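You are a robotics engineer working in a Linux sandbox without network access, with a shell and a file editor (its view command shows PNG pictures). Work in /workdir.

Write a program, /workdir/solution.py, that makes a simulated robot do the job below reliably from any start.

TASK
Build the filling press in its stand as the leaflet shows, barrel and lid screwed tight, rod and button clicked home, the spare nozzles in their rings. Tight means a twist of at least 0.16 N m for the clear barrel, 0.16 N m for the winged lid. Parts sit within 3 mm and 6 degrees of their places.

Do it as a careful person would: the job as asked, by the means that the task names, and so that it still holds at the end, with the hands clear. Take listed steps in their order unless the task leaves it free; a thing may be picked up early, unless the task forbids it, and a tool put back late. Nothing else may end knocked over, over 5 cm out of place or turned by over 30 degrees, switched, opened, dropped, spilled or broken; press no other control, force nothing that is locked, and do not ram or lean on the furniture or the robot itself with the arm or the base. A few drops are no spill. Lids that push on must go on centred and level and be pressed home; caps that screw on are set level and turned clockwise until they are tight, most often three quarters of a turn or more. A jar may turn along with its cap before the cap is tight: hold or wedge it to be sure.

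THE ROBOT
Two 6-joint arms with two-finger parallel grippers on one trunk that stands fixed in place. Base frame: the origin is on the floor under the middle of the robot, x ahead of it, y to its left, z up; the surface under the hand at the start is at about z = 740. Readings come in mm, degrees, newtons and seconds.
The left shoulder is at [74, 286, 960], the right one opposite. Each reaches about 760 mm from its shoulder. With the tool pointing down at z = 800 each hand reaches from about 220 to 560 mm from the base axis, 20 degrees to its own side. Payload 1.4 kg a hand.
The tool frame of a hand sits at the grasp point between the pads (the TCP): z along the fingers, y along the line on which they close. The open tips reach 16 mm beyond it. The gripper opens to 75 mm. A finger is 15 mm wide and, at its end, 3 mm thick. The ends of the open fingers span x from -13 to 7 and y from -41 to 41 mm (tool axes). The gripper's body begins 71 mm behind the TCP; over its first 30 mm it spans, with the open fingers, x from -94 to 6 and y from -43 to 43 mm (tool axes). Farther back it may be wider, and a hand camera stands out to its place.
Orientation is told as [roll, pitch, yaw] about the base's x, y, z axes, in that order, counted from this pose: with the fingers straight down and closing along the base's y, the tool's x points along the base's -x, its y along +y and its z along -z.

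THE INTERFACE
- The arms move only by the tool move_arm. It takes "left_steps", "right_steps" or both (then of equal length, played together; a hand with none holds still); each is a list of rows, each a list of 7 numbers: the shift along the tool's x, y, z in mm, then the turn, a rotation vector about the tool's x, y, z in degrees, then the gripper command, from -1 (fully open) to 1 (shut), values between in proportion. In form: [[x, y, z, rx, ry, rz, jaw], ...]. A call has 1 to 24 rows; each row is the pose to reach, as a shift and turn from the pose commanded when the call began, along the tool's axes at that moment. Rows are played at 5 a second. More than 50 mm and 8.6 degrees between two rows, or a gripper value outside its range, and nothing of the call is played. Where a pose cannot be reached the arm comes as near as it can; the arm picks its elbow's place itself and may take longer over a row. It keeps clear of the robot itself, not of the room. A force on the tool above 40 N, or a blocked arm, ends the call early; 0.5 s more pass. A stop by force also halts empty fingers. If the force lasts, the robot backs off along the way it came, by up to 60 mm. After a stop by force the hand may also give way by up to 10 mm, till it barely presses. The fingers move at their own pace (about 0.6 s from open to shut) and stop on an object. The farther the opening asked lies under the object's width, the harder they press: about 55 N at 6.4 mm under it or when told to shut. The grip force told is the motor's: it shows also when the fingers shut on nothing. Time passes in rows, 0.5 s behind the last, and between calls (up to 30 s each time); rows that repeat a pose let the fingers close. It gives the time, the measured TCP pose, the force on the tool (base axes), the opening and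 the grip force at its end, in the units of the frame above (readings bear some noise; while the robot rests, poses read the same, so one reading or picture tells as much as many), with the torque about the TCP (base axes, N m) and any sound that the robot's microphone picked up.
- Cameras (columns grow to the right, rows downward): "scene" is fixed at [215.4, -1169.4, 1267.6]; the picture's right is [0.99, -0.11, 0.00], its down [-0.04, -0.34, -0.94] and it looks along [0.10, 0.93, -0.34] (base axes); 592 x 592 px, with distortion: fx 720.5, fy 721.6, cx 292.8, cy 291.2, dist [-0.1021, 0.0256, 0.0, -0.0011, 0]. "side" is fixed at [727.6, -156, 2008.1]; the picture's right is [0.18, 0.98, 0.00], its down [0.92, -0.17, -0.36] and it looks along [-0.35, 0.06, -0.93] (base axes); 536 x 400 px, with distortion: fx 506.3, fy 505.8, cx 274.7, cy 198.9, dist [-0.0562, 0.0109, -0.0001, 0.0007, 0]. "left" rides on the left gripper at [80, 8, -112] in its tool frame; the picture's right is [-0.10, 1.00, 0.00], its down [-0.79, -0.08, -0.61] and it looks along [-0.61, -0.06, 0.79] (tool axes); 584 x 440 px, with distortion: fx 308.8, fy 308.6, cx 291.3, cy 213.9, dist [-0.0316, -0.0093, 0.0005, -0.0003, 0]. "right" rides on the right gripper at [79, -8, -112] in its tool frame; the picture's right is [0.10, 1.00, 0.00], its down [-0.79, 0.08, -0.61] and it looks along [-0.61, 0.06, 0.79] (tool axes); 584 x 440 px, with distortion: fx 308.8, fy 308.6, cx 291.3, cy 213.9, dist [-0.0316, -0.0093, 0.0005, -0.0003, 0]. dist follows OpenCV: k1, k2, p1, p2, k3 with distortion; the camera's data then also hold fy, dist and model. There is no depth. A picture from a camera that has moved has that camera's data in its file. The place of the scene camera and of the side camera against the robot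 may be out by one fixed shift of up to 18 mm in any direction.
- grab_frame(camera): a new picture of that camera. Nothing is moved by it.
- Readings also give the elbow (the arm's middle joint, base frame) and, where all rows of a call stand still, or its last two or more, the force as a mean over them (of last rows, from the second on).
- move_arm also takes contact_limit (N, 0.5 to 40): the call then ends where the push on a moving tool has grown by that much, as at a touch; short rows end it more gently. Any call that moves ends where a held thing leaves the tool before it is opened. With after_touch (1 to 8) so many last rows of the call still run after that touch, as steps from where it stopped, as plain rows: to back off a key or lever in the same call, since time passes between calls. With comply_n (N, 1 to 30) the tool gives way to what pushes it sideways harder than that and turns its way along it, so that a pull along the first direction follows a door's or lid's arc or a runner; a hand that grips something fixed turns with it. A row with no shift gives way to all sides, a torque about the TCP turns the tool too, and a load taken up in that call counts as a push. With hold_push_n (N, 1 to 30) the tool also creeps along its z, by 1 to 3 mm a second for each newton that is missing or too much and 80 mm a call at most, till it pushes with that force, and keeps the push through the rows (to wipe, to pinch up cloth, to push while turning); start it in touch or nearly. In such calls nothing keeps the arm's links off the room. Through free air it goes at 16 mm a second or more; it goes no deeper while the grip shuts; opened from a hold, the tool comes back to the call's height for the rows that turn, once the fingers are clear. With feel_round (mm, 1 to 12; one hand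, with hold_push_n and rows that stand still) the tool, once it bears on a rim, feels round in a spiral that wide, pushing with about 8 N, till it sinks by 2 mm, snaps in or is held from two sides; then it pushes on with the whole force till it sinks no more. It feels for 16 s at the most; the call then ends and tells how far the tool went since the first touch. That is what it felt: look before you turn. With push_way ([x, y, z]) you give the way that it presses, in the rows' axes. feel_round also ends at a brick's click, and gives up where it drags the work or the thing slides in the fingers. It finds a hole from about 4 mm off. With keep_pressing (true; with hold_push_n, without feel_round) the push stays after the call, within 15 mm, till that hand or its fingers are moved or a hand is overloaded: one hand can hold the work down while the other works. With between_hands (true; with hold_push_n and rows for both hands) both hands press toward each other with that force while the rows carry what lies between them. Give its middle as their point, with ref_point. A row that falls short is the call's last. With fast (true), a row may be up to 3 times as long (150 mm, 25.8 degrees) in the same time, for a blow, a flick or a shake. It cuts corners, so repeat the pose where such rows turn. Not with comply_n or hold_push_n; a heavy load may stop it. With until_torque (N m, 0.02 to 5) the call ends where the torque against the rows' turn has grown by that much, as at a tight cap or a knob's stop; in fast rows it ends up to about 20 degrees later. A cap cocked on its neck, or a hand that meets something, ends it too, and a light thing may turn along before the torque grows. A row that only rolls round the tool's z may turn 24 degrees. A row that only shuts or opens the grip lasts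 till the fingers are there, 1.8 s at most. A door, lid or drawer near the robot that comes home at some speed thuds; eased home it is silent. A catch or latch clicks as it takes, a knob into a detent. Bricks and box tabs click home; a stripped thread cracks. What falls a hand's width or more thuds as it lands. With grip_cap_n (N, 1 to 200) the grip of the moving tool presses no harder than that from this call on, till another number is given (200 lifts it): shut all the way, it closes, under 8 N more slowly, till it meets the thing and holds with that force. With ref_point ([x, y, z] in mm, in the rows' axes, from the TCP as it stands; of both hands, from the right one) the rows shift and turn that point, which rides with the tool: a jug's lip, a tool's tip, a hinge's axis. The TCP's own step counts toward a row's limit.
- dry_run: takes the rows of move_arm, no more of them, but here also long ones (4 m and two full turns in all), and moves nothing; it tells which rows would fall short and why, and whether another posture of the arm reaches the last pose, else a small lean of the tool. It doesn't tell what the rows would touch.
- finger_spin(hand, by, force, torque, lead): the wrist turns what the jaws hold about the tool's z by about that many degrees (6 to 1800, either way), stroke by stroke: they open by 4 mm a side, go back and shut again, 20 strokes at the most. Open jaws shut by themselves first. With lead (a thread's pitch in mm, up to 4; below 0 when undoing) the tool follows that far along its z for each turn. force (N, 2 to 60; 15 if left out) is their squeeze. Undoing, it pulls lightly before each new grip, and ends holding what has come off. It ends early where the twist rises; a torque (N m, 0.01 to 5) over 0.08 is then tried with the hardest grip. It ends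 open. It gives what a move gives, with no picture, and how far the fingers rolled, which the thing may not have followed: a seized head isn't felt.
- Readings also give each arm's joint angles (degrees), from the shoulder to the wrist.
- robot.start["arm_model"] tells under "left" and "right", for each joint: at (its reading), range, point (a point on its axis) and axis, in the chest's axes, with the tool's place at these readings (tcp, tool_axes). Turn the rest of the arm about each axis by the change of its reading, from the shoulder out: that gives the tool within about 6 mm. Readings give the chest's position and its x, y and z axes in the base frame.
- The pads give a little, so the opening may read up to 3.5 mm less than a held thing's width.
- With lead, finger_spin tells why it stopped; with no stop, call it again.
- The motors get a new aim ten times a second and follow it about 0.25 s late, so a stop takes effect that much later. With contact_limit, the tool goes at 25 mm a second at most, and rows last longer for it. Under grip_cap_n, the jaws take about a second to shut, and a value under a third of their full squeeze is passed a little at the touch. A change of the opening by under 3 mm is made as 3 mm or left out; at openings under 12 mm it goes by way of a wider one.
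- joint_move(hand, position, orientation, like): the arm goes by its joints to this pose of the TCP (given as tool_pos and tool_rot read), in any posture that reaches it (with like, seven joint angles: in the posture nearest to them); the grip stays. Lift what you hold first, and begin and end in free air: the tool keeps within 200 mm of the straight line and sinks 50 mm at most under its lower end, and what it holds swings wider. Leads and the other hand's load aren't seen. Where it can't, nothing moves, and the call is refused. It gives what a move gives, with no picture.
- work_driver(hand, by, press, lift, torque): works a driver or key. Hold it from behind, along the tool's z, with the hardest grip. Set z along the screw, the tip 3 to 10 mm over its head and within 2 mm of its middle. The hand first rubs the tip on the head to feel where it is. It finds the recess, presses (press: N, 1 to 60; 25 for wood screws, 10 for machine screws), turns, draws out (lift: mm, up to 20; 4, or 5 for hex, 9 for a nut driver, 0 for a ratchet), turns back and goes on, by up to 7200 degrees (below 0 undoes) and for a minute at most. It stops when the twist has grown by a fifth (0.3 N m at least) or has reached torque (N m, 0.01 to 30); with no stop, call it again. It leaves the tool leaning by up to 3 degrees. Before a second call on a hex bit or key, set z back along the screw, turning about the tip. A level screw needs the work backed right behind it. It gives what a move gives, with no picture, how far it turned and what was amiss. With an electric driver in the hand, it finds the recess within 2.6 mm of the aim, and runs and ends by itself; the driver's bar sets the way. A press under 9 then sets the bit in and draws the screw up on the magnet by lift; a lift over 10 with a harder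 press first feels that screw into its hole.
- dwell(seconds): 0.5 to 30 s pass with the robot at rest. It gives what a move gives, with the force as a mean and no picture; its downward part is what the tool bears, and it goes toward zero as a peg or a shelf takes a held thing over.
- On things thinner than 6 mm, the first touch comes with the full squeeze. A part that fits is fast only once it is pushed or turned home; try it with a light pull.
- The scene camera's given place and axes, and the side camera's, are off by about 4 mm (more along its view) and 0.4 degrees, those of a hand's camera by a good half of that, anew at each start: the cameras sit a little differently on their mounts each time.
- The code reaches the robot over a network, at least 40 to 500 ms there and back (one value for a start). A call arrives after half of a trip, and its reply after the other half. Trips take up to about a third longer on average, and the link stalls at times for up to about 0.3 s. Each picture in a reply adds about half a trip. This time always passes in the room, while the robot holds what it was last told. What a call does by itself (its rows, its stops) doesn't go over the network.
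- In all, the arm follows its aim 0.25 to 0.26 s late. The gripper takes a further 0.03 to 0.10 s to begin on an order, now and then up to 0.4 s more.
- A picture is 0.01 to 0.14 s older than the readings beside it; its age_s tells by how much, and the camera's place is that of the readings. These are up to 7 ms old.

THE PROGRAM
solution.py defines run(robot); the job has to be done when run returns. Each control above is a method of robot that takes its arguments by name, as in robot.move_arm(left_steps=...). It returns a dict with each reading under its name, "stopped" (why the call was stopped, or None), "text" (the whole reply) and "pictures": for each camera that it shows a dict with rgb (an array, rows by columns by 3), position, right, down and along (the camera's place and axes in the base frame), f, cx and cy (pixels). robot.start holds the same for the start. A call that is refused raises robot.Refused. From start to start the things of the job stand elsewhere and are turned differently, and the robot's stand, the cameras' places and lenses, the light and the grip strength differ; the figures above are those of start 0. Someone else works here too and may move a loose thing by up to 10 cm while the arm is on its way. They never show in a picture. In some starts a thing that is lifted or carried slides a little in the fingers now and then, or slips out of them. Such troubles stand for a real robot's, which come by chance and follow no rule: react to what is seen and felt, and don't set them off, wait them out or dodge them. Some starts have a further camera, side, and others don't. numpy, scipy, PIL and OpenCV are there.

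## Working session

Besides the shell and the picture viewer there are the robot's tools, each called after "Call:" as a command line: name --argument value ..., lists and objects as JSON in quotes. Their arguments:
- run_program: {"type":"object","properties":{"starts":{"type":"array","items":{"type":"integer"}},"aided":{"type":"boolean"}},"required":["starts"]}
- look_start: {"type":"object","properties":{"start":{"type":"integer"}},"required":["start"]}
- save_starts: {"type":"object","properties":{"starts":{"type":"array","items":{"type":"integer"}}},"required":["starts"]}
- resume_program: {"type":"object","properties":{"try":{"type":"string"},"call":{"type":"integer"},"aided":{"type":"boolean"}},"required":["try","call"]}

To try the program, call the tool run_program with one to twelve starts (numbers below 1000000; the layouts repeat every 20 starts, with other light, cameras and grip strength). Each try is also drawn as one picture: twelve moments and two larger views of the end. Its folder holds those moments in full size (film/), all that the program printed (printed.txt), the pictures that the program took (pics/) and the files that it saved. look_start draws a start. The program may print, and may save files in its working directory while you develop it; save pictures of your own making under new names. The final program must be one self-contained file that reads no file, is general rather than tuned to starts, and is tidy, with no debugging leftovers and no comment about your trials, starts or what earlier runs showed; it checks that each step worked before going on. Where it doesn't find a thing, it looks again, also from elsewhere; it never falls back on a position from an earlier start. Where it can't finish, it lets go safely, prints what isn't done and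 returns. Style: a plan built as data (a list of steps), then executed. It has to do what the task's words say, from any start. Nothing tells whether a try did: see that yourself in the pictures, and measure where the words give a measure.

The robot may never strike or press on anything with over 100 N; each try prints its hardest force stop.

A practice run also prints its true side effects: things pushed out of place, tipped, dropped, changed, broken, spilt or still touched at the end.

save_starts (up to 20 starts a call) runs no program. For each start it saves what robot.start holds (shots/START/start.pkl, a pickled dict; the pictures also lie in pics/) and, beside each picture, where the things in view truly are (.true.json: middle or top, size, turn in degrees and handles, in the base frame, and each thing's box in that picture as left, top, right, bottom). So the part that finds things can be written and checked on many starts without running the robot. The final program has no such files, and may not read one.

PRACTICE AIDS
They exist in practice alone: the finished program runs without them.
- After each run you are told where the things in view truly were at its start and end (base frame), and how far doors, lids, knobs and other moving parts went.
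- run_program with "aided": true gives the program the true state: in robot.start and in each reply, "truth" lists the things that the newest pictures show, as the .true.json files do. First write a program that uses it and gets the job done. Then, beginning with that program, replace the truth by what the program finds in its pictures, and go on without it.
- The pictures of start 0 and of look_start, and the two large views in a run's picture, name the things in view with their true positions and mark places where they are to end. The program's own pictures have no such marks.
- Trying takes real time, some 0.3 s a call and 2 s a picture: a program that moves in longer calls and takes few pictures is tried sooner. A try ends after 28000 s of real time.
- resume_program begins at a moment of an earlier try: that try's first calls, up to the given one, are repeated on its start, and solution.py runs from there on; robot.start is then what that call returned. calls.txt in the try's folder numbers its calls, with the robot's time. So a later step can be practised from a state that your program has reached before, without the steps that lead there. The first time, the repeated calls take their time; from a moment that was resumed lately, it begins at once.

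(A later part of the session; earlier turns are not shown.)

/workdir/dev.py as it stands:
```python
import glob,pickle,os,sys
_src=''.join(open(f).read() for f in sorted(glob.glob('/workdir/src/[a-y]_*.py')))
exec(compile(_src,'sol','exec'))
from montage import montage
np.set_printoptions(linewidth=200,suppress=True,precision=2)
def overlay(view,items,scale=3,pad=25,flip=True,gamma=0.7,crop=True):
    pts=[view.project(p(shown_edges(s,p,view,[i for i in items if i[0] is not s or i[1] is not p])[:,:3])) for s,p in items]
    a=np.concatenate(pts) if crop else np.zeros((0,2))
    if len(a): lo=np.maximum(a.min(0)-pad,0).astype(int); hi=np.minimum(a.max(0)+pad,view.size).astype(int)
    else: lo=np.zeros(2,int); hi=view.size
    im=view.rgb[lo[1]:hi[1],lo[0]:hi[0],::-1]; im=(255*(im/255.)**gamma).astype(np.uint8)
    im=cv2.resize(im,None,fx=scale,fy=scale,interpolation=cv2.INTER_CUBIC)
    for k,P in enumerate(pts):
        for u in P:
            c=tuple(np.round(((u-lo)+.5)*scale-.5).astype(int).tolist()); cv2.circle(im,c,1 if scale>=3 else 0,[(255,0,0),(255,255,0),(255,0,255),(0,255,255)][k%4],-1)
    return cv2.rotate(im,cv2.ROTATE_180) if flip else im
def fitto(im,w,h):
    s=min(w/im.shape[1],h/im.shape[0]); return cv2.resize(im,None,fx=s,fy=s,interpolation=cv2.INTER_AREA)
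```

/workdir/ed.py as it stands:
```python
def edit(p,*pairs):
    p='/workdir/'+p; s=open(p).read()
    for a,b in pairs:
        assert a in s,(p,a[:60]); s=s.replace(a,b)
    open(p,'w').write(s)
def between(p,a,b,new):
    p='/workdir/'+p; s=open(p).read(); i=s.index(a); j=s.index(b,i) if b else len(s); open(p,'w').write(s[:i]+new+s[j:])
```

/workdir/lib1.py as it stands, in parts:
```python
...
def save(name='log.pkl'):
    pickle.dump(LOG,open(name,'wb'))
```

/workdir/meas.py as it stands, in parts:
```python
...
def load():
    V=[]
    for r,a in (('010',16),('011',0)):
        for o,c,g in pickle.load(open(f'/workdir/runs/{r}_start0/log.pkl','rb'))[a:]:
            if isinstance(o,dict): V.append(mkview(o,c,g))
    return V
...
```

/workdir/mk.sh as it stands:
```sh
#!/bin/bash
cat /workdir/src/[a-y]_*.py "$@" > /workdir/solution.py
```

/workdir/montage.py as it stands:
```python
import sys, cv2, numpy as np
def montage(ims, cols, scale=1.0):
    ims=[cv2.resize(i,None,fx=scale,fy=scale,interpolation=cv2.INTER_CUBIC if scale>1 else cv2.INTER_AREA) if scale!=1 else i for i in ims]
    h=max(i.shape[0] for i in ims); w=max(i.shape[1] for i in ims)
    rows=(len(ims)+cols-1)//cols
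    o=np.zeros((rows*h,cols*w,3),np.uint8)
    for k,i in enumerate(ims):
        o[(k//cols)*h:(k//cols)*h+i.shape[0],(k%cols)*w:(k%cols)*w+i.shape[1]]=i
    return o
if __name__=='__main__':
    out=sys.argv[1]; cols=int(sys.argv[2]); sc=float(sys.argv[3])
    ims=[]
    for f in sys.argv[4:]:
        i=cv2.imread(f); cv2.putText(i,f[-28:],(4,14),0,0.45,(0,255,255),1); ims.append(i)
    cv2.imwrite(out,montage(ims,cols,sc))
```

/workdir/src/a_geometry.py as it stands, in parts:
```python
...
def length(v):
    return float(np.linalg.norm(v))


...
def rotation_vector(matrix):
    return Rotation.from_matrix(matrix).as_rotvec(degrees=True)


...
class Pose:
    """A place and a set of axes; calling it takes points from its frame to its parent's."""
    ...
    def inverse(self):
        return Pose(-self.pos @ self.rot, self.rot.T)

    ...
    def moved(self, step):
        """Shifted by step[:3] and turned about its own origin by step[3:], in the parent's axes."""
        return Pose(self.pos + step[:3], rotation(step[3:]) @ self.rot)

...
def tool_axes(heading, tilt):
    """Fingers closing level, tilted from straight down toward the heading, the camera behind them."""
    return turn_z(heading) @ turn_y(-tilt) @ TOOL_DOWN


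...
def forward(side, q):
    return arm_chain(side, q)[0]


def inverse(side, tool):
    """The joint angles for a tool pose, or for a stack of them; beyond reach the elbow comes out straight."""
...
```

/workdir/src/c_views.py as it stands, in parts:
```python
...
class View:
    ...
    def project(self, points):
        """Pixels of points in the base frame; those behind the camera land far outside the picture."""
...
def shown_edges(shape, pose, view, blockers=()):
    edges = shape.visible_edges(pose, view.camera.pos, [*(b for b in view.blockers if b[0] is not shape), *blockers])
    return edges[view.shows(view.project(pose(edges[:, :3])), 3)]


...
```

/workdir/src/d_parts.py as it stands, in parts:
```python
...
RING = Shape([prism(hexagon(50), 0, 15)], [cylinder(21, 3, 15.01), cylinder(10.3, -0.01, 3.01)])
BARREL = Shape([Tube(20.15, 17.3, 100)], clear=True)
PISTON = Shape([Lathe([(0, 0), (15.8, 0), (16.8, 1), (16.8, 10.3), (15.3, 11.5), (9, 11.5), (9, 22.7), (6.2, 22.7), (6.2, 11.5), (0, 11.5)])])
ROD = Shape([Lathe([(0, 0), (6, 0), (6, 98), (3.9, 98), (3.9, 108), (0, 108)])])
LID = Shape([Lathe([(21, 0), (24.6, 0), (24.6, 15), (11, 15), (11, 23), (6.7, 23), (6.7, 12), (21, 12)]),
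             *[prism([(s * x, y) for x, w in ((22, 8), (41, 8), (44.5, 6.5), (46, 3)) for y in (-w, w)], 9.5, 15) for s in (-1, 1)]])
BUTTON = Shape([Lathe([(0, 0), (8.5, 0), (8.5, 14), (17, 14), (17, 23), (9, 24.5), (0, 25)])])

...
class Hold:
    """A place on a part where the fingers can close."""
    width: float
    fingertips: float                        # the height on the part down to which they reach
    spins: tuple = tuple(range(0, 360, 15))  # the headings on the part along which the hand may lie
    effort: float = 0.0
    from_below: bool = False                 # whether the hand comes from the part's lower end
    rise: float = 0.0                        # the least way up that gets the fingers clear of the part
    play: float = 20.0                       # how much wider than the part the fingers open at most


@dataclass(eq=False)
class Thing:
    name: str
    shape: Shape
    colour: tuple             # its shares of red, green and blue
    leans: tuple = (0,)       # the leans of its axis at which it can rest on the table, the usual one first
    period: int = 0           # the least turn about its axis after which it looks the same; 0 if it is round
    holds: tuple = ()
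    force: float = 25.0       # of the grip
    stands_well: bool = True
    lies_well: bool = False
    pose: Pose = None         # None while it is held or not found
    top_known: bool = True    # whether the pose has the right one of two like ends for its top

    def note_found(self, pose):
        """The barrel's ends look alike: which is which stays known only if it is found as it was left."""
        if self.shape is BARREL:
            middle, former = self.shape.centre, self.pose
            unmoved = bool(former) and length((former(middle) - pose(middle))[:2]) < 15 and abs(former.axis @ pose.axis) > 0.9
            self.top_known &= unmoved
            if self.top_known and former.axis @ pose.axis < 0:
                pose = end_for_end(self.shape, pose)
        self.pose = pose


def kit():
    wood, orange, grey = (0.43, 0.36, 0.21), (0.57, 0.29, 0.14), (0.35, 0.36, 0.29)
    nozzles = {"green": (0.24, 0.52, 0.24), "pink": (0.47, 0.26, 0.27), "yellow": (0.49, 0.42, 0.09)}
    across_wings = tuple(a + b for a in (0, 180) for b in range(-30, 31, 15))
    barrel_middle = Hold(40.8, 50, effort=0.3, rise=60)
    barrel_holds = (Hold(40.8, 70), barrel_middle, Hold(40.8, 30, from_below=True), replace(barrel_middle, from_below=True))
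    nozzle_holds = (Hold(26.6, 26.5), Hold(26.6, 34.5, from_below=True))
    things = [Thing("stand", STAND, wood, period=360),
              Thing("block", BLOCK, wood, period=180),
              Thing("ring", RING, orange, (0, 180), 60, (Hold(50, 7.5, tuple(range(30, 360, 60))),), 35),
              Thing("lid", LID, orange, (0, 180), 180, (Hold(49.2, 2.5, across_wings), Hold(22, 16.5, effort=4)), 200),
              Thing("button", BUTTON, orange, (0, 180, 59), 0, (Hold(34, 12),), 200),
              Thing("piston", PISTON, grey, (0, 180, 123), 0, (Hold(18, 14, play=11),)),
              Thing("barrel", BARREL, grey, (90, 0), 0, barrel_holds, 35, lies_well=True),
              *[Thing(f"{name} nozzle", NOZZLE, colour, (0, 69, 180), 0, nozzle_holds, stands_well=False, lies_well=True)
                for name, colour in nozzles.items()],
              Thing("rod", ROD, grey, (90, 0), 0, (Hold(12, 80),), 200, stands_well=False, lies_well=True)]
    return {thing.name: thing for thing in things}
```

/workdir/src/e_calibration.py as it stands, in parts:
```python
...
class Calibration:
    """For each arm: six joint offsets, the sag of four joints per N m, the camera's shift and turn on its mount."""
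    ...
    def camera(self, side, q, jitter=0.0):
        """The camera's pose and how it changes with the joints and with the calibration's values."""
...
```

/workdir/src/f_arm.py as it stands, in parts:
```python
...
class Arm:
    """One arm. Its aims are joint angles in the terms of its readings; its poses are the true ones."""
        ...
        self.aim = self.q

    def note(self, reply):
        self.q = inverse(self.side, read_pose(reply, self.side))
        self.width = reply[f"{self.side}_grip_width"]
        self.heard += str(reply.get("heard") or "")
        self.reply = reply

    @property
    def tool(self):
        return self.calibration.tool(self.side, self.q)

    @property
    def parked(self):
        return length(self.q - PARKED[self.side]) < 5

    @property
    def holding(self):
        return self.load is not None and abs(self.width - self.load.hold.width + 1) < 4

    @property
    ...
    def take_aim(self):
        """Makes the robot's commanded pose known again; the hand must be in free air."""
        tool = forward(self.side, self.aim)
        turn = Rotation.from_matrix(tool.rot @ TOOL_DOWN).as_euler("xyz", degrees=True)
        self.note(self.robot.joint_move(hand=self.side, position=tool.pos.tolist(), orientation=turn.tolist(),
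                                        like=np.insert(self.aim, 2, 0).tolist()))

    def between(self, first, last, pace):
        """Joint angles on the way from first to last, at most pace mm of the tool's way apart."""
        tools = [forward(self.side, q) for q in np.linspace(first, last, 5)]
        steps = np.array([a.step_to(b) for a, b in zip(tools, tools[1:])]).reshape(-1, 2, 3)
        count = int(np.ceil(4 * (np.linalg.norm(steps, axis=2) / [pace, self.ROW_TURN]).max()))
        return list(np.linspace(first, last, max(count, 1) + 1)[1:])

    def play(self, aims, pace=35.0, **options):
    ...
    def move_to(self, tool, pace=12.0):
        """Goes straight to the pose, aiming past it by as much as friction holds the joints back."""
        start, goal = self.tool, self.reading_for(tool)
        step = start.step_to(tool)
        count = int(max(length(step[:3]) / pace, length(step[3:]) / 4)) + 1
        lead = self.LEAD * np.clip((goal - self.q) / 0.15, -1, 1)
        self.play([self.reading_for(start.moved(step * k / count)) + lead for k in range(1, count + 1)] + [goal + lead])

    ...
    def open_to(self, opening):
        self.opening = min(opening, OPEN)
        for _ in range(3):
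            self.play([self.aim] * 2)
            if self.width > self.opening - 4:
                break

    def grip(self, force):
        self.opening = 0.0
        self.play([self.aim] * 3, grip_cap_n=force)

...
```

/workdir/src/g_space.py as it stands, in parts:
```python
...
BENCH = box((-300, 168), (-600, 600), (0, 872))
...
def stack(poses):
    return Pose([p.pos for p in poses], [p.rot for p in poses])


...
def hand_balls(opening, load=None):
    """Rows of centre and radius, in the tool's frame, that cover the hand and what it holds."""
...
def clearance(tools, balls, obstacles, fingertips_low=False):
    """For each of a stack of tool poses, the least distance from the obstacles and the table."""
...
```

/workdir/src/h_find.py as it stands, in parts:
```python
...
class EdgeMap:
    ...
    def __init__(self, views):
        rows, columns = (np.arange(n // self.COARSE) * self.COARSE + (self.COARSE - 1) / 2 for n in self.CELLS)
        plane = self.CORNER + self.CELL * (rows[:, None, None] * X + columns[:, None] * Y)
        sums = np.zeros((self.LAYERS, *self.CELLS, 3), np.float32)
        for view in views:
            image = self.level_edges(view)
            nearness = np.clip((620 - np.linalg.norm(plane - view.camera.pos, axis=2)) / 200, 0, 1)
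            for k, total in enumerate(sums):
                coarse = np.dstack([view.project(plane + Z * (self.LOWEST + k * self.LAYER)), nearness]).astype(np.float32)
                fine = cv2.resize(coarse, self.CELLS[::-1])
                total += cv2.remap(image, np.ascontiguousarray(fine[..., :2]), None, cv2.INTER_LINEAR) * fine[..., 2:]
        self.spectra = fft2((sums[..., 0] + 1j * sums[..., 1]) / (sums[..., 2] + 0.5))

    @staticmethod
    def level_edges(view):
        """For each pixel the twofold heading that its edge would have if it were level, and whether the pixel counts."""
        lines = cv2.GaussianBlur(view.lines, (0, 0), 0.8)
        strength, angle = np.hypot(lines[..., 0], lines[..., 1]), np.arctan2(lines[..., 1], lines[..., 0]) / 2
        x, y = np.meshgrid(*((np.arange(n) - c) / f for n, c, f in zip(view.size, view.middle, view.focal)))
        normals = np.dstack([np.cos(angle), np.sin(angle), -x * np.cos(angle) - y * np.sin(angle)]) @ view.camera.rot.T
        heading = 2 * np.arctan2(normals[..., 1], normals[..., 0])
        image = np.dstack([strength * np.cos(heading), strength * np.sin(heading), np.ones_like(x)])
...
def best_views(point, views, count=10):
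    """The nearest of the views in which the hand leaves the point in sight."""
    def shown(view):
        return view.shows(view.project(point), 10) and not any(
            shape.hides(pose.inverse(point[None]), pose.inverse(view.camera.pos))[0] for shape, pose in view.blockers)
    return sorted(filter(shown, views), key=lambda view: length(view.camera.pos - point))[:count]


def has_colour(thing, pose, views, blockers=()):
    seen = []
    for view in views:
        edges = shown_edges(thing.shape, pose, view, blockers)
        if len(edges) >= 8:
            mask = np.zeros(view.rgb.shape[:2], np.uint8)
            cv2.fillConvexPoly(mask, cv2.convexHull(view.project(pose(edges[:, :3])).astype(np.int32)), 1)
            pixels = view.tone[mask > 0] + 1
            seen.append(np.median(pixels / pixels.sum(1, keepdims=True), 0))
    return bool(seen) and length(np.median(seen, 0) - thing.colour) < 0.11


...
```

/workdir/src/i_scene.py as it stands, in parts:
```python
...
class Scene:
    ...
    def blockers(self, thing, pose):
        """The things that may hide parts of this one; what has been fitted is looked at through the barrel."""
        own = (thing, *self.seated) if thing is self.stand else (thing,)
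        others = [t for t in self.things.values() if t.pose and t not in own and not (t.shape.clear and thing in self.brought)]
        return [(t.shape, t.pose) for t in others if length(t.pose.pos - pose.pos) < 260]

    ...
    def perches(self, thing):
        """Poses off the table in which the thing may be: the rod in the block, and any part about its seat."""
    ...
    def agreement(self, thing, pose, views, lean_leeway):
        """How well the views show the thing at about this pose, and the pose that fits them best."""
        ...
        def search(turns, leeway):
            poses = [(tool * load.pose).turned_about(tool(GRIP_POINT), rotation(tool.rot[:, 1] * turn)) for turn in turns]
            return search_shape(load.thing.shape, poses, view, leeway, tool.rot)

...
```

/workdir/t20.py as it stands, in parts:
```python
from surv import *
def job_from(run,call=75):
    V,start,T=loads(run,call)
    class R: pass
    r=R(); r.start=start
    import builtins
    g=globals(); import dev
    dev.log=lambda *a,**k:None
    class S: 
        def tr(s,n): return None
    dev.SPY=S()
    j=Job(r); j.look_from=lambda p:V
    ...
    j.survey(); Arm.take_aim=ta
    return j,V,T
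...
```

```bash
cd /workdir && cat > x_e1.py <<'E'
def run(robot):
    cal=Calibration(robot.start); arm=Arm(robot,'left',cal); arm.aim=inverse('left',Pose([330,280,960],tool_axes(0,0))); arm.take_aim()
    arm.opening=47; arm.open_to(47)
    origin=forward('left',arm.aim).inverse; out=[]
    for y,z,tilt,h in itertools.product((60,200,250,300,350),(775,830),(-45,-30,-15,0,20,40),(-90,-60,-30,0,30,60,90)):
        A=tool_axes(h,tilt); rows=[]
        for x in (340,130):
            s=origin*Pose([x,y,z],A); rows.append([*s.pos,*rotation_vector(s.rot),1-2*47/75])
        try: r=robot.dry_run(left_steps=np.array(rows).tolist())['text']
        except robot.Refused as e: r='REFUSED '+str(e)
        out.append((y,z,tilt,h,r))
    pickle.dump(out,open('dry.pkl','wb'))
    print(out[0],out[100])
E
./mk.sh x_job.py x_resume.py x_e1.py
```

```text
(no output)
```

Call:
run_program --starts '[12]' --aided true

```text
start 12: the program ran to its end; ended at 28 s after 422 calls; force stops 0; side effects: none; picture: runs/036_start12/film.png
truly, at the start (base frame, mm): press stand middle [474.0, 155.0, 765.0], turned 99.0 degrees; nozzle ring middle [404.0, -3.0, 747.0], turned -180.0 degrees; pink nozzle middle [477.0, 315.0, 759.0], turned 123.0 degrees; yellow nozzle middle [204.0, 314.0, 759.0], turned 15.0 degrees; green nozzle middle [476.0, 25.0, 759.0], turned 12.0 degrees; piston middle [290.0, 2.0, 751.0], turned 128.0 degrees; clear barrel middle [422.0, -139.0, 760.0], turned 109.0 degrees; plunger rod middle [272.0, 90.0, 798.0], turned -101.0 degrees; winged lid middle [309.0, -156.0, 751.0], turned -137.0 degrees; thumb button middle [285.0, 338.0, 752.0], turned -11.0 degrees; drying block middle [285.0, 155.0, 756.0], turned -101.0 degrees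; green felt pen middle [347.0, 464.0, 758.0], turned -90.0 degrees; pen rest middle [347.0, 459.0, 749.0], turned -90.0 degrees; thumb nut middle [422.0, 470.0, 747.0], turned -90.0 degrees; purple pen holder middle [490.0, 465.0, 782.0], turned -90.0 degrees; crank handle middle [247.0, 510.0, 756.0], turned -90.0 degrees
truly, at the end (base frame, mm): press stand middle [474.0, 155.0, 765.0], turned 99.0 degrees; nozzle ring middle [404.0, -3.0, 747.0], turned -180.0 degrees; pink nozzle middle [477.0, 315.0, 759.0], turned 123.0 degrees; yellow nozzle middle [204.0, 314.0, 759.0], turned 15.0 degrees; green nozzle middle [476.0, 25.0, 759.0], turned 12.0 degrees; piston middle [290.0, 2.0, 751.0], turned 128.0 degrees; clear barrel middle [422.0, -139.0, 760.0], turned 109.0 degrees; plunger rod middle [272.0, 90.0, 798.0], turned -101.0 degrees; winged lid middle [309.0, -156.0, 751.0], turned -137.0 degrees; thumb button middle [285.0, 338.0, 752.0], turned -11.0 degrees; drying block middle [285.0, 155.0, 756.0], turned -101.0 degrees; green felt pen middle [347.0, 464.0, 758.0], turned -90.0 degrees; pen rest middle [347.0, 459.0, 749.0], turned -90.0 degrees; thumb nut middle [422.0, 470.0, 747.0], turned -90.0 degrees; purple pen holder middle [490.0, 465.0, 782.0], turned -90.0 degrees; crank handle middle [247.0, 510.0, 756.0], turned -90.0 degrees
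(60, 775, -45, -90, 'left hand would fall short: row 1, 2 (row 1: the arm would meet the other arm; short by 119.0 mm and 41.0 degrees; no clear posture reaches the last pose from here)') (200, 775, -15, -30, "left hand would fall short: row 2 (row 2: the arm would meet the robot's body; short by 52.0 mm and 0.0 degrees; no clear posture reaches the last pose from here)")
```

```bash
cd /workdir && cat > t27.py <<'E'
from dev import *
import re,collections
D=pickle.load(open('runs/036_start12/dry.pkl','rb'))
print(collections.Counter(re.sub(r'[\d.]+','N',d[4])[:110] for d in D).most_common(6))
R=[]
for y,z,tilt,h,r in D:
    m=re.search(r"row 2 \(row 2: the arm would meet the robot's body; short by ([\d.]+) mm and ([\d.]+) deg",r)
    if m and 'row 1' not in r: R.append((y,z,tilt,h,130+float(m[1]),float(m[2])))
    elif 'short' not in r: R.append((y,z,tilt,h,130,0))
R=np.array(R); np.save('dry.npy',R)
hb=hand_balls(47)
for y in (60,200,250,300,350):
  for z in (775,830):
    print('y',y,'z',z)
    for tilt in (-45,-30,-15,0,20,40):
        s=''
        for h in (-90,-60,-30,0,30,60,90):
            r=R[(R[:,:4]==[y,z,tilt,h]).all(1)]
            if len(r): s+='%4d(%4d)'%(r[0,4],clearance(stack([Pose([r[0,4],y,z],tool_axes(h,tilt))]),hb,[BENCH],True)[0])
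            else: s+='    -     '
        if y in (60,300) or (y==200 and z==775): print('  %4d'%tilt,s)
E
python3 t27.py
```

```text
[("left hand would fall short: row N (row N: the arm would meet the robot's body; short by N mm and N degrees; no", 326), ('left hand would fall short: row N, N (row N: the arm would meet the other arm; short by N mm and N degrees; no', 34), ('left hand would fall short: row N, N (row N: joint N at its end (N is at the shoulder); short by N mm and N de', 29), ('left hand would fall short: row N (row N: the arm would meet the other arm; short by N mm and N degrees; no cl', 17), ('left hand would fall short: row N (row N: joint N at its end (N is at the shoulder); short by N mm and N degre', 14)]
y 60 z 775
   -45     -         -         -         -      173( -21) 190(  -8)    -     
   -30     -         -         -         -      179( -13) 196(  -1)    -     
   -15     -         -         -         -      183(  -7) 202(  -1)    -     
     0     -         -         -         -         -      209( -13)    -     
    20     -         -         -         -         -         -         -     
    40  213(  -6) 244( -18) 301( -10)    -         -         -         -     
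y 60 z 830
   -45     -         -         -         -      192(  -2) 196(  -2)    -     
   -30     -         -         -         -      190(  -2) 194(  -3)    -     
   -15     -         -         -         -      188(  -2) 197(  -4)    -     
     0     -         -         -         -         -         -         -     
    20     -         -         -         -         -         -         -     
    40  207( -10) 243( -19) 300( -11)    -         -         -         -     
y 200 z 775
   -45     -      190(  -8)    -         -      173( -21) 190(  -8) 213(  -6)
   -30  214(  -5) 196(  -1) 179( -13) 160( -21) 177( -15) 196(  -1) 213(  -6)
   -15  214(  -5) 203(   0) 182(  -8) 166( -12) 182(  -8) 202(  -1) 213(  -6)
     0  214(  -5) 210( -13) 194( -13) 181( -13) 193( -13) 209( -13) 214(  -5)
    20  214(  -5) 234( -18) 283( -11) 303(  -6) 292(  -2) 251(  -1)    -     
    40  213(  -6) 244( -18) 301( -10) 322(  -7) 310(  -1) 261(  -1)    -     
y 200 z 830
y 250 z 775
y 250 z 830
y 300 z 775
   -45  213(  -6) 190(  -8) 173( -21) 155( -28) 173( -21) 190(  -8) 213(  -6)
   -30  214(  -5) 196(  -1) 179( -13) 161( -20) 177( -15) 196(  -1) 214(  -5)
   -15  214(  -5) 203(   0) 183(  -7) 177(  -1) 183(  -7) 202(  -1) 214(  -5)
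     0  214(  -5) 210( -13) 194( -13) 205( -13) 193( -13) 209( -13) 214(  -5)
    20  214(  -5) 234( -18) 283( -11) 303(  -6) 292(  -2) 251(  -1) 214(  -5)
    40     -      244( -18) 301( -10) 322(  -7) 310(  -1) 261(  -1)    -     
y 300 z 830
   -45  213(  -6) 196(  -2)    -         -         -      196(  -2) 213(  -6)
   -30  214(  -5) 194(  -3) 190(  -2) 179(  -2) 190(  -2) 194(  -3) 214(  -5)
   -15  212(  -5) 197(  -4) 187(  -3) 197(  18) 189(  -1) 197(  -4) 212(  -5)
     0  202(  -9) 200(  -6) 189(  -4) 230(  42) 212(  16) 200(  -6) 202(  -9)
    20  203(  -8) 206(  -6) 198(  -6) 248(   7) 205(  -1) 207(  -5) 203(  -8)
    40     -      240( -22) 300( -11) 322(  -7) 303(  -8) 253(  -9)    -     
y 350 z 775
y 350 z 830
```

```bash
cd /workdir && cat > t28.py <<'E'
from t20 import *
import resource
j,V,T=job_from('035_start17'); print('MB',resource.getrusage(0).ru_maxrss/1e3)
r=j.things['rod']; r.pose=None
for p in j.perches(r)[::9]:
    near=best_views(p(ROD.centre),V,8); bl=j.blockers(r,p); seen=[]
    for view in near:
        edges=shown_edges(ROD,p,view,bl)
        if len(edges)>=8:
            mask=np.zeros(view.rgb.shape[:2],np.uint8); cv2.fillConvexPoly(mask,cv2.convexHull(view.project(p(edges[:,:3])).astype(np.int32)),1)
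            px=view.tone[mask>0]+1; seen.append(np.median(px/px.sum(1,keepdims=True),0))
    print(p.pos,np.median(seen,0),has_colour(r,p,near,bl))
print([round(j.agreement(r,p,V,3)[0],2) for p in j.perches(r)])
p=j.perches(r)[0] if j.perches(r)[0].pos[1]<j.perches(r)[9].pos[1] else j.perches(r)[9]
P=j.agreement(r,p,V,3)[1]; print(P.pos,P.axis)
cv2.imwrite('v/s.png',np.hstack([cv2.resize(overlay(v,[(ROD,P)],scale=3,pad=25),(170,300)) for v in best_views(p(ROD.centre),V,8)]))
E
python3 t28.py
```

```text
MB 630.128
[271.86 132.54 744.  ] [0.44 0.36 0.2 ] False
[272.21   0.54 744.  ] [0.44 0.34 0.22] False
[0.0, 0.0, 0.0, 0.0, 0.0, 0.0, 0.0, 0.0, 0.0, 0.0, 0.0, 0.0, 0.0, 0.0, 0.0, 0.0, 0.0, 0.0]
[272.21   0.54 744.  ] [0. 0. 1.]
```

View /workdir/v/s.png

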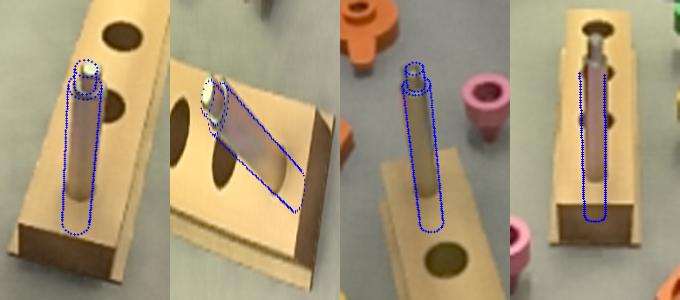

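```bash
cd /workdir && cp -r src bak/src_035 && python3 - <<'E'
from ed import *
# ---- memory
between('src/h_find.py',"        sums = np.zeros((self.LAYERS","    @staticmethod","""        images = [self.level_edges(view) for view in views]
        self.spectra = np.zeros((self.LAYERS, *self.CELLS), np.complex64)
        for k in range(self.LAYERS):
            total = np.zeros((*self.CELLS, 3), np.float32)
            for view, image in zip(views, images):
                nearness = np.clip((620 - np.linalg.norm(plane - view.camera.pos, axis=2)) / 200, 0, 1)
                coarse = np.dstack([view.project(plane + Z * (self.LOWEST + k * self.LAYER)), nearness]).astype(np.float32)
                fine = cv2.resize(coarse, self.CELLS[::-1])
                total += cv2.remap(image, np.ascontiguousarray(fine[..., :2]), None, cv2.INTER_LINEAR) * fine[..., 2:]
            self.spectra[k] = fft2((total[..., 0] + 1j * total[..., 1]) / (total[..., 2] + 0.5))

""")
edit('src/h_find.py',("""def has_colour(thing, pose, views, blockers=()):
    seen = []
""","""def has_colour(thing, pose, views, blockers=()):
    if not thing.colour:
        return True
    seen = []
"""))
# ---- parts
edit('src/d_parts.py',
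("    colour: tuple             # its shares of red, green and blue","    colour: tuple             # its shares of red, green and blue; none if it is clear or mirrors"),
('Thing("barrel", BARREL, grey,','Thing("barrel", BARREL, (),'),('Thing("rod", ROD, grey,','Thing("rod", ROD, (),'),
("(0, 0), (15.8, 0), (16.8, 1), (16.8, 10.3), (15.3, 11.5)","(0, 0), (15.7, 0), (16.65, 1), (16.65, 10.3), (15.2, 11.5)"),
("(0, 0), (6, 0), (6, 98), (3.9, 98)","(0, 0), (5.93, 0), (5.93, 98), (3.9, 98)"),
("(17, 14), (17, 23)","(17.25, 14), (17.25, 23)"),
('Thing("ring", RING, orange, (0, 180), 60','Thing("ring", RING, orange, (0, 180, 90), 60'),
("(Hold(49.2, 2.5, across_wings)","(Hold(49.2, 3.5, across_wings)"),
("""    play: float = 20.0                       # how much wider than the part the fingers open at most
""","""    play: float = 20.0                       # how much wider than the part the fingers open at most
    loose: bool = False                      # whether the part may turn as the fingers close
"""),
("""    def note_found(self, pose):""","""    @property
    def lying_lean(self):
        return next(lean for lean in self.leans if lean % 180)

    def note_found(self, pose):"""))
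# ---- arm
edit('src/f_arm.py',
("""        return self.load is not None and abs(self.width - self.load.hold.width + 1) < 4
""","""        if self.load is None or self.load.hold.loose:
            return self.load is not None and self.width > 5
        return abs(self.width - self.load.hold.width + 1) < 4
"""),
("""        \"\"\"Goes straight to the pose, aiming past it by as much as friction holds the joints back.\"\"\"
""","""        \"\"\"Goes straight to the pose, ever more slowly, aiming past it by as much as friction holds the joints back.\"\"\"
"""),
("""        count = int(max(length(step[:3]) / pace, length(step[3:]) / 4)) + 1
""","""        count = int(1.5 * max(length(step[:3]) / pace, length(step[3:]) / 4)) + 1
        shares = 1 - np.linspace(1, 0, count + 1)[1:] ** 1.7
"""),
("start.moved(step * k / count)) + lead for k in range(1, count + 1)]","start.moved(step * share)) + lead for share in shares]"),
("self.play([self.aim] * 3, grip_cap_n=force)","self.play([self.q] * 3, grip_cap_n=force)"))
E
grep -n "Load(" src/*.py x_*.py t21.py
```

```text
src/j_job.py:80:        arm.load, thing.pose = Load(thing, grasp.hold, held.shifted(-Y * off_centre)), None
x_resume.py:22:        if load: t=j.things[load[0]]; a.load=Load(t,t.holds[load[1]],P(load[2]))
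t21.py:16:        if load: t=j.things[load[0]]; a.load=Load(t,t.holds[load[1]],P(load[2])); a.width=a.load.hold.width
```

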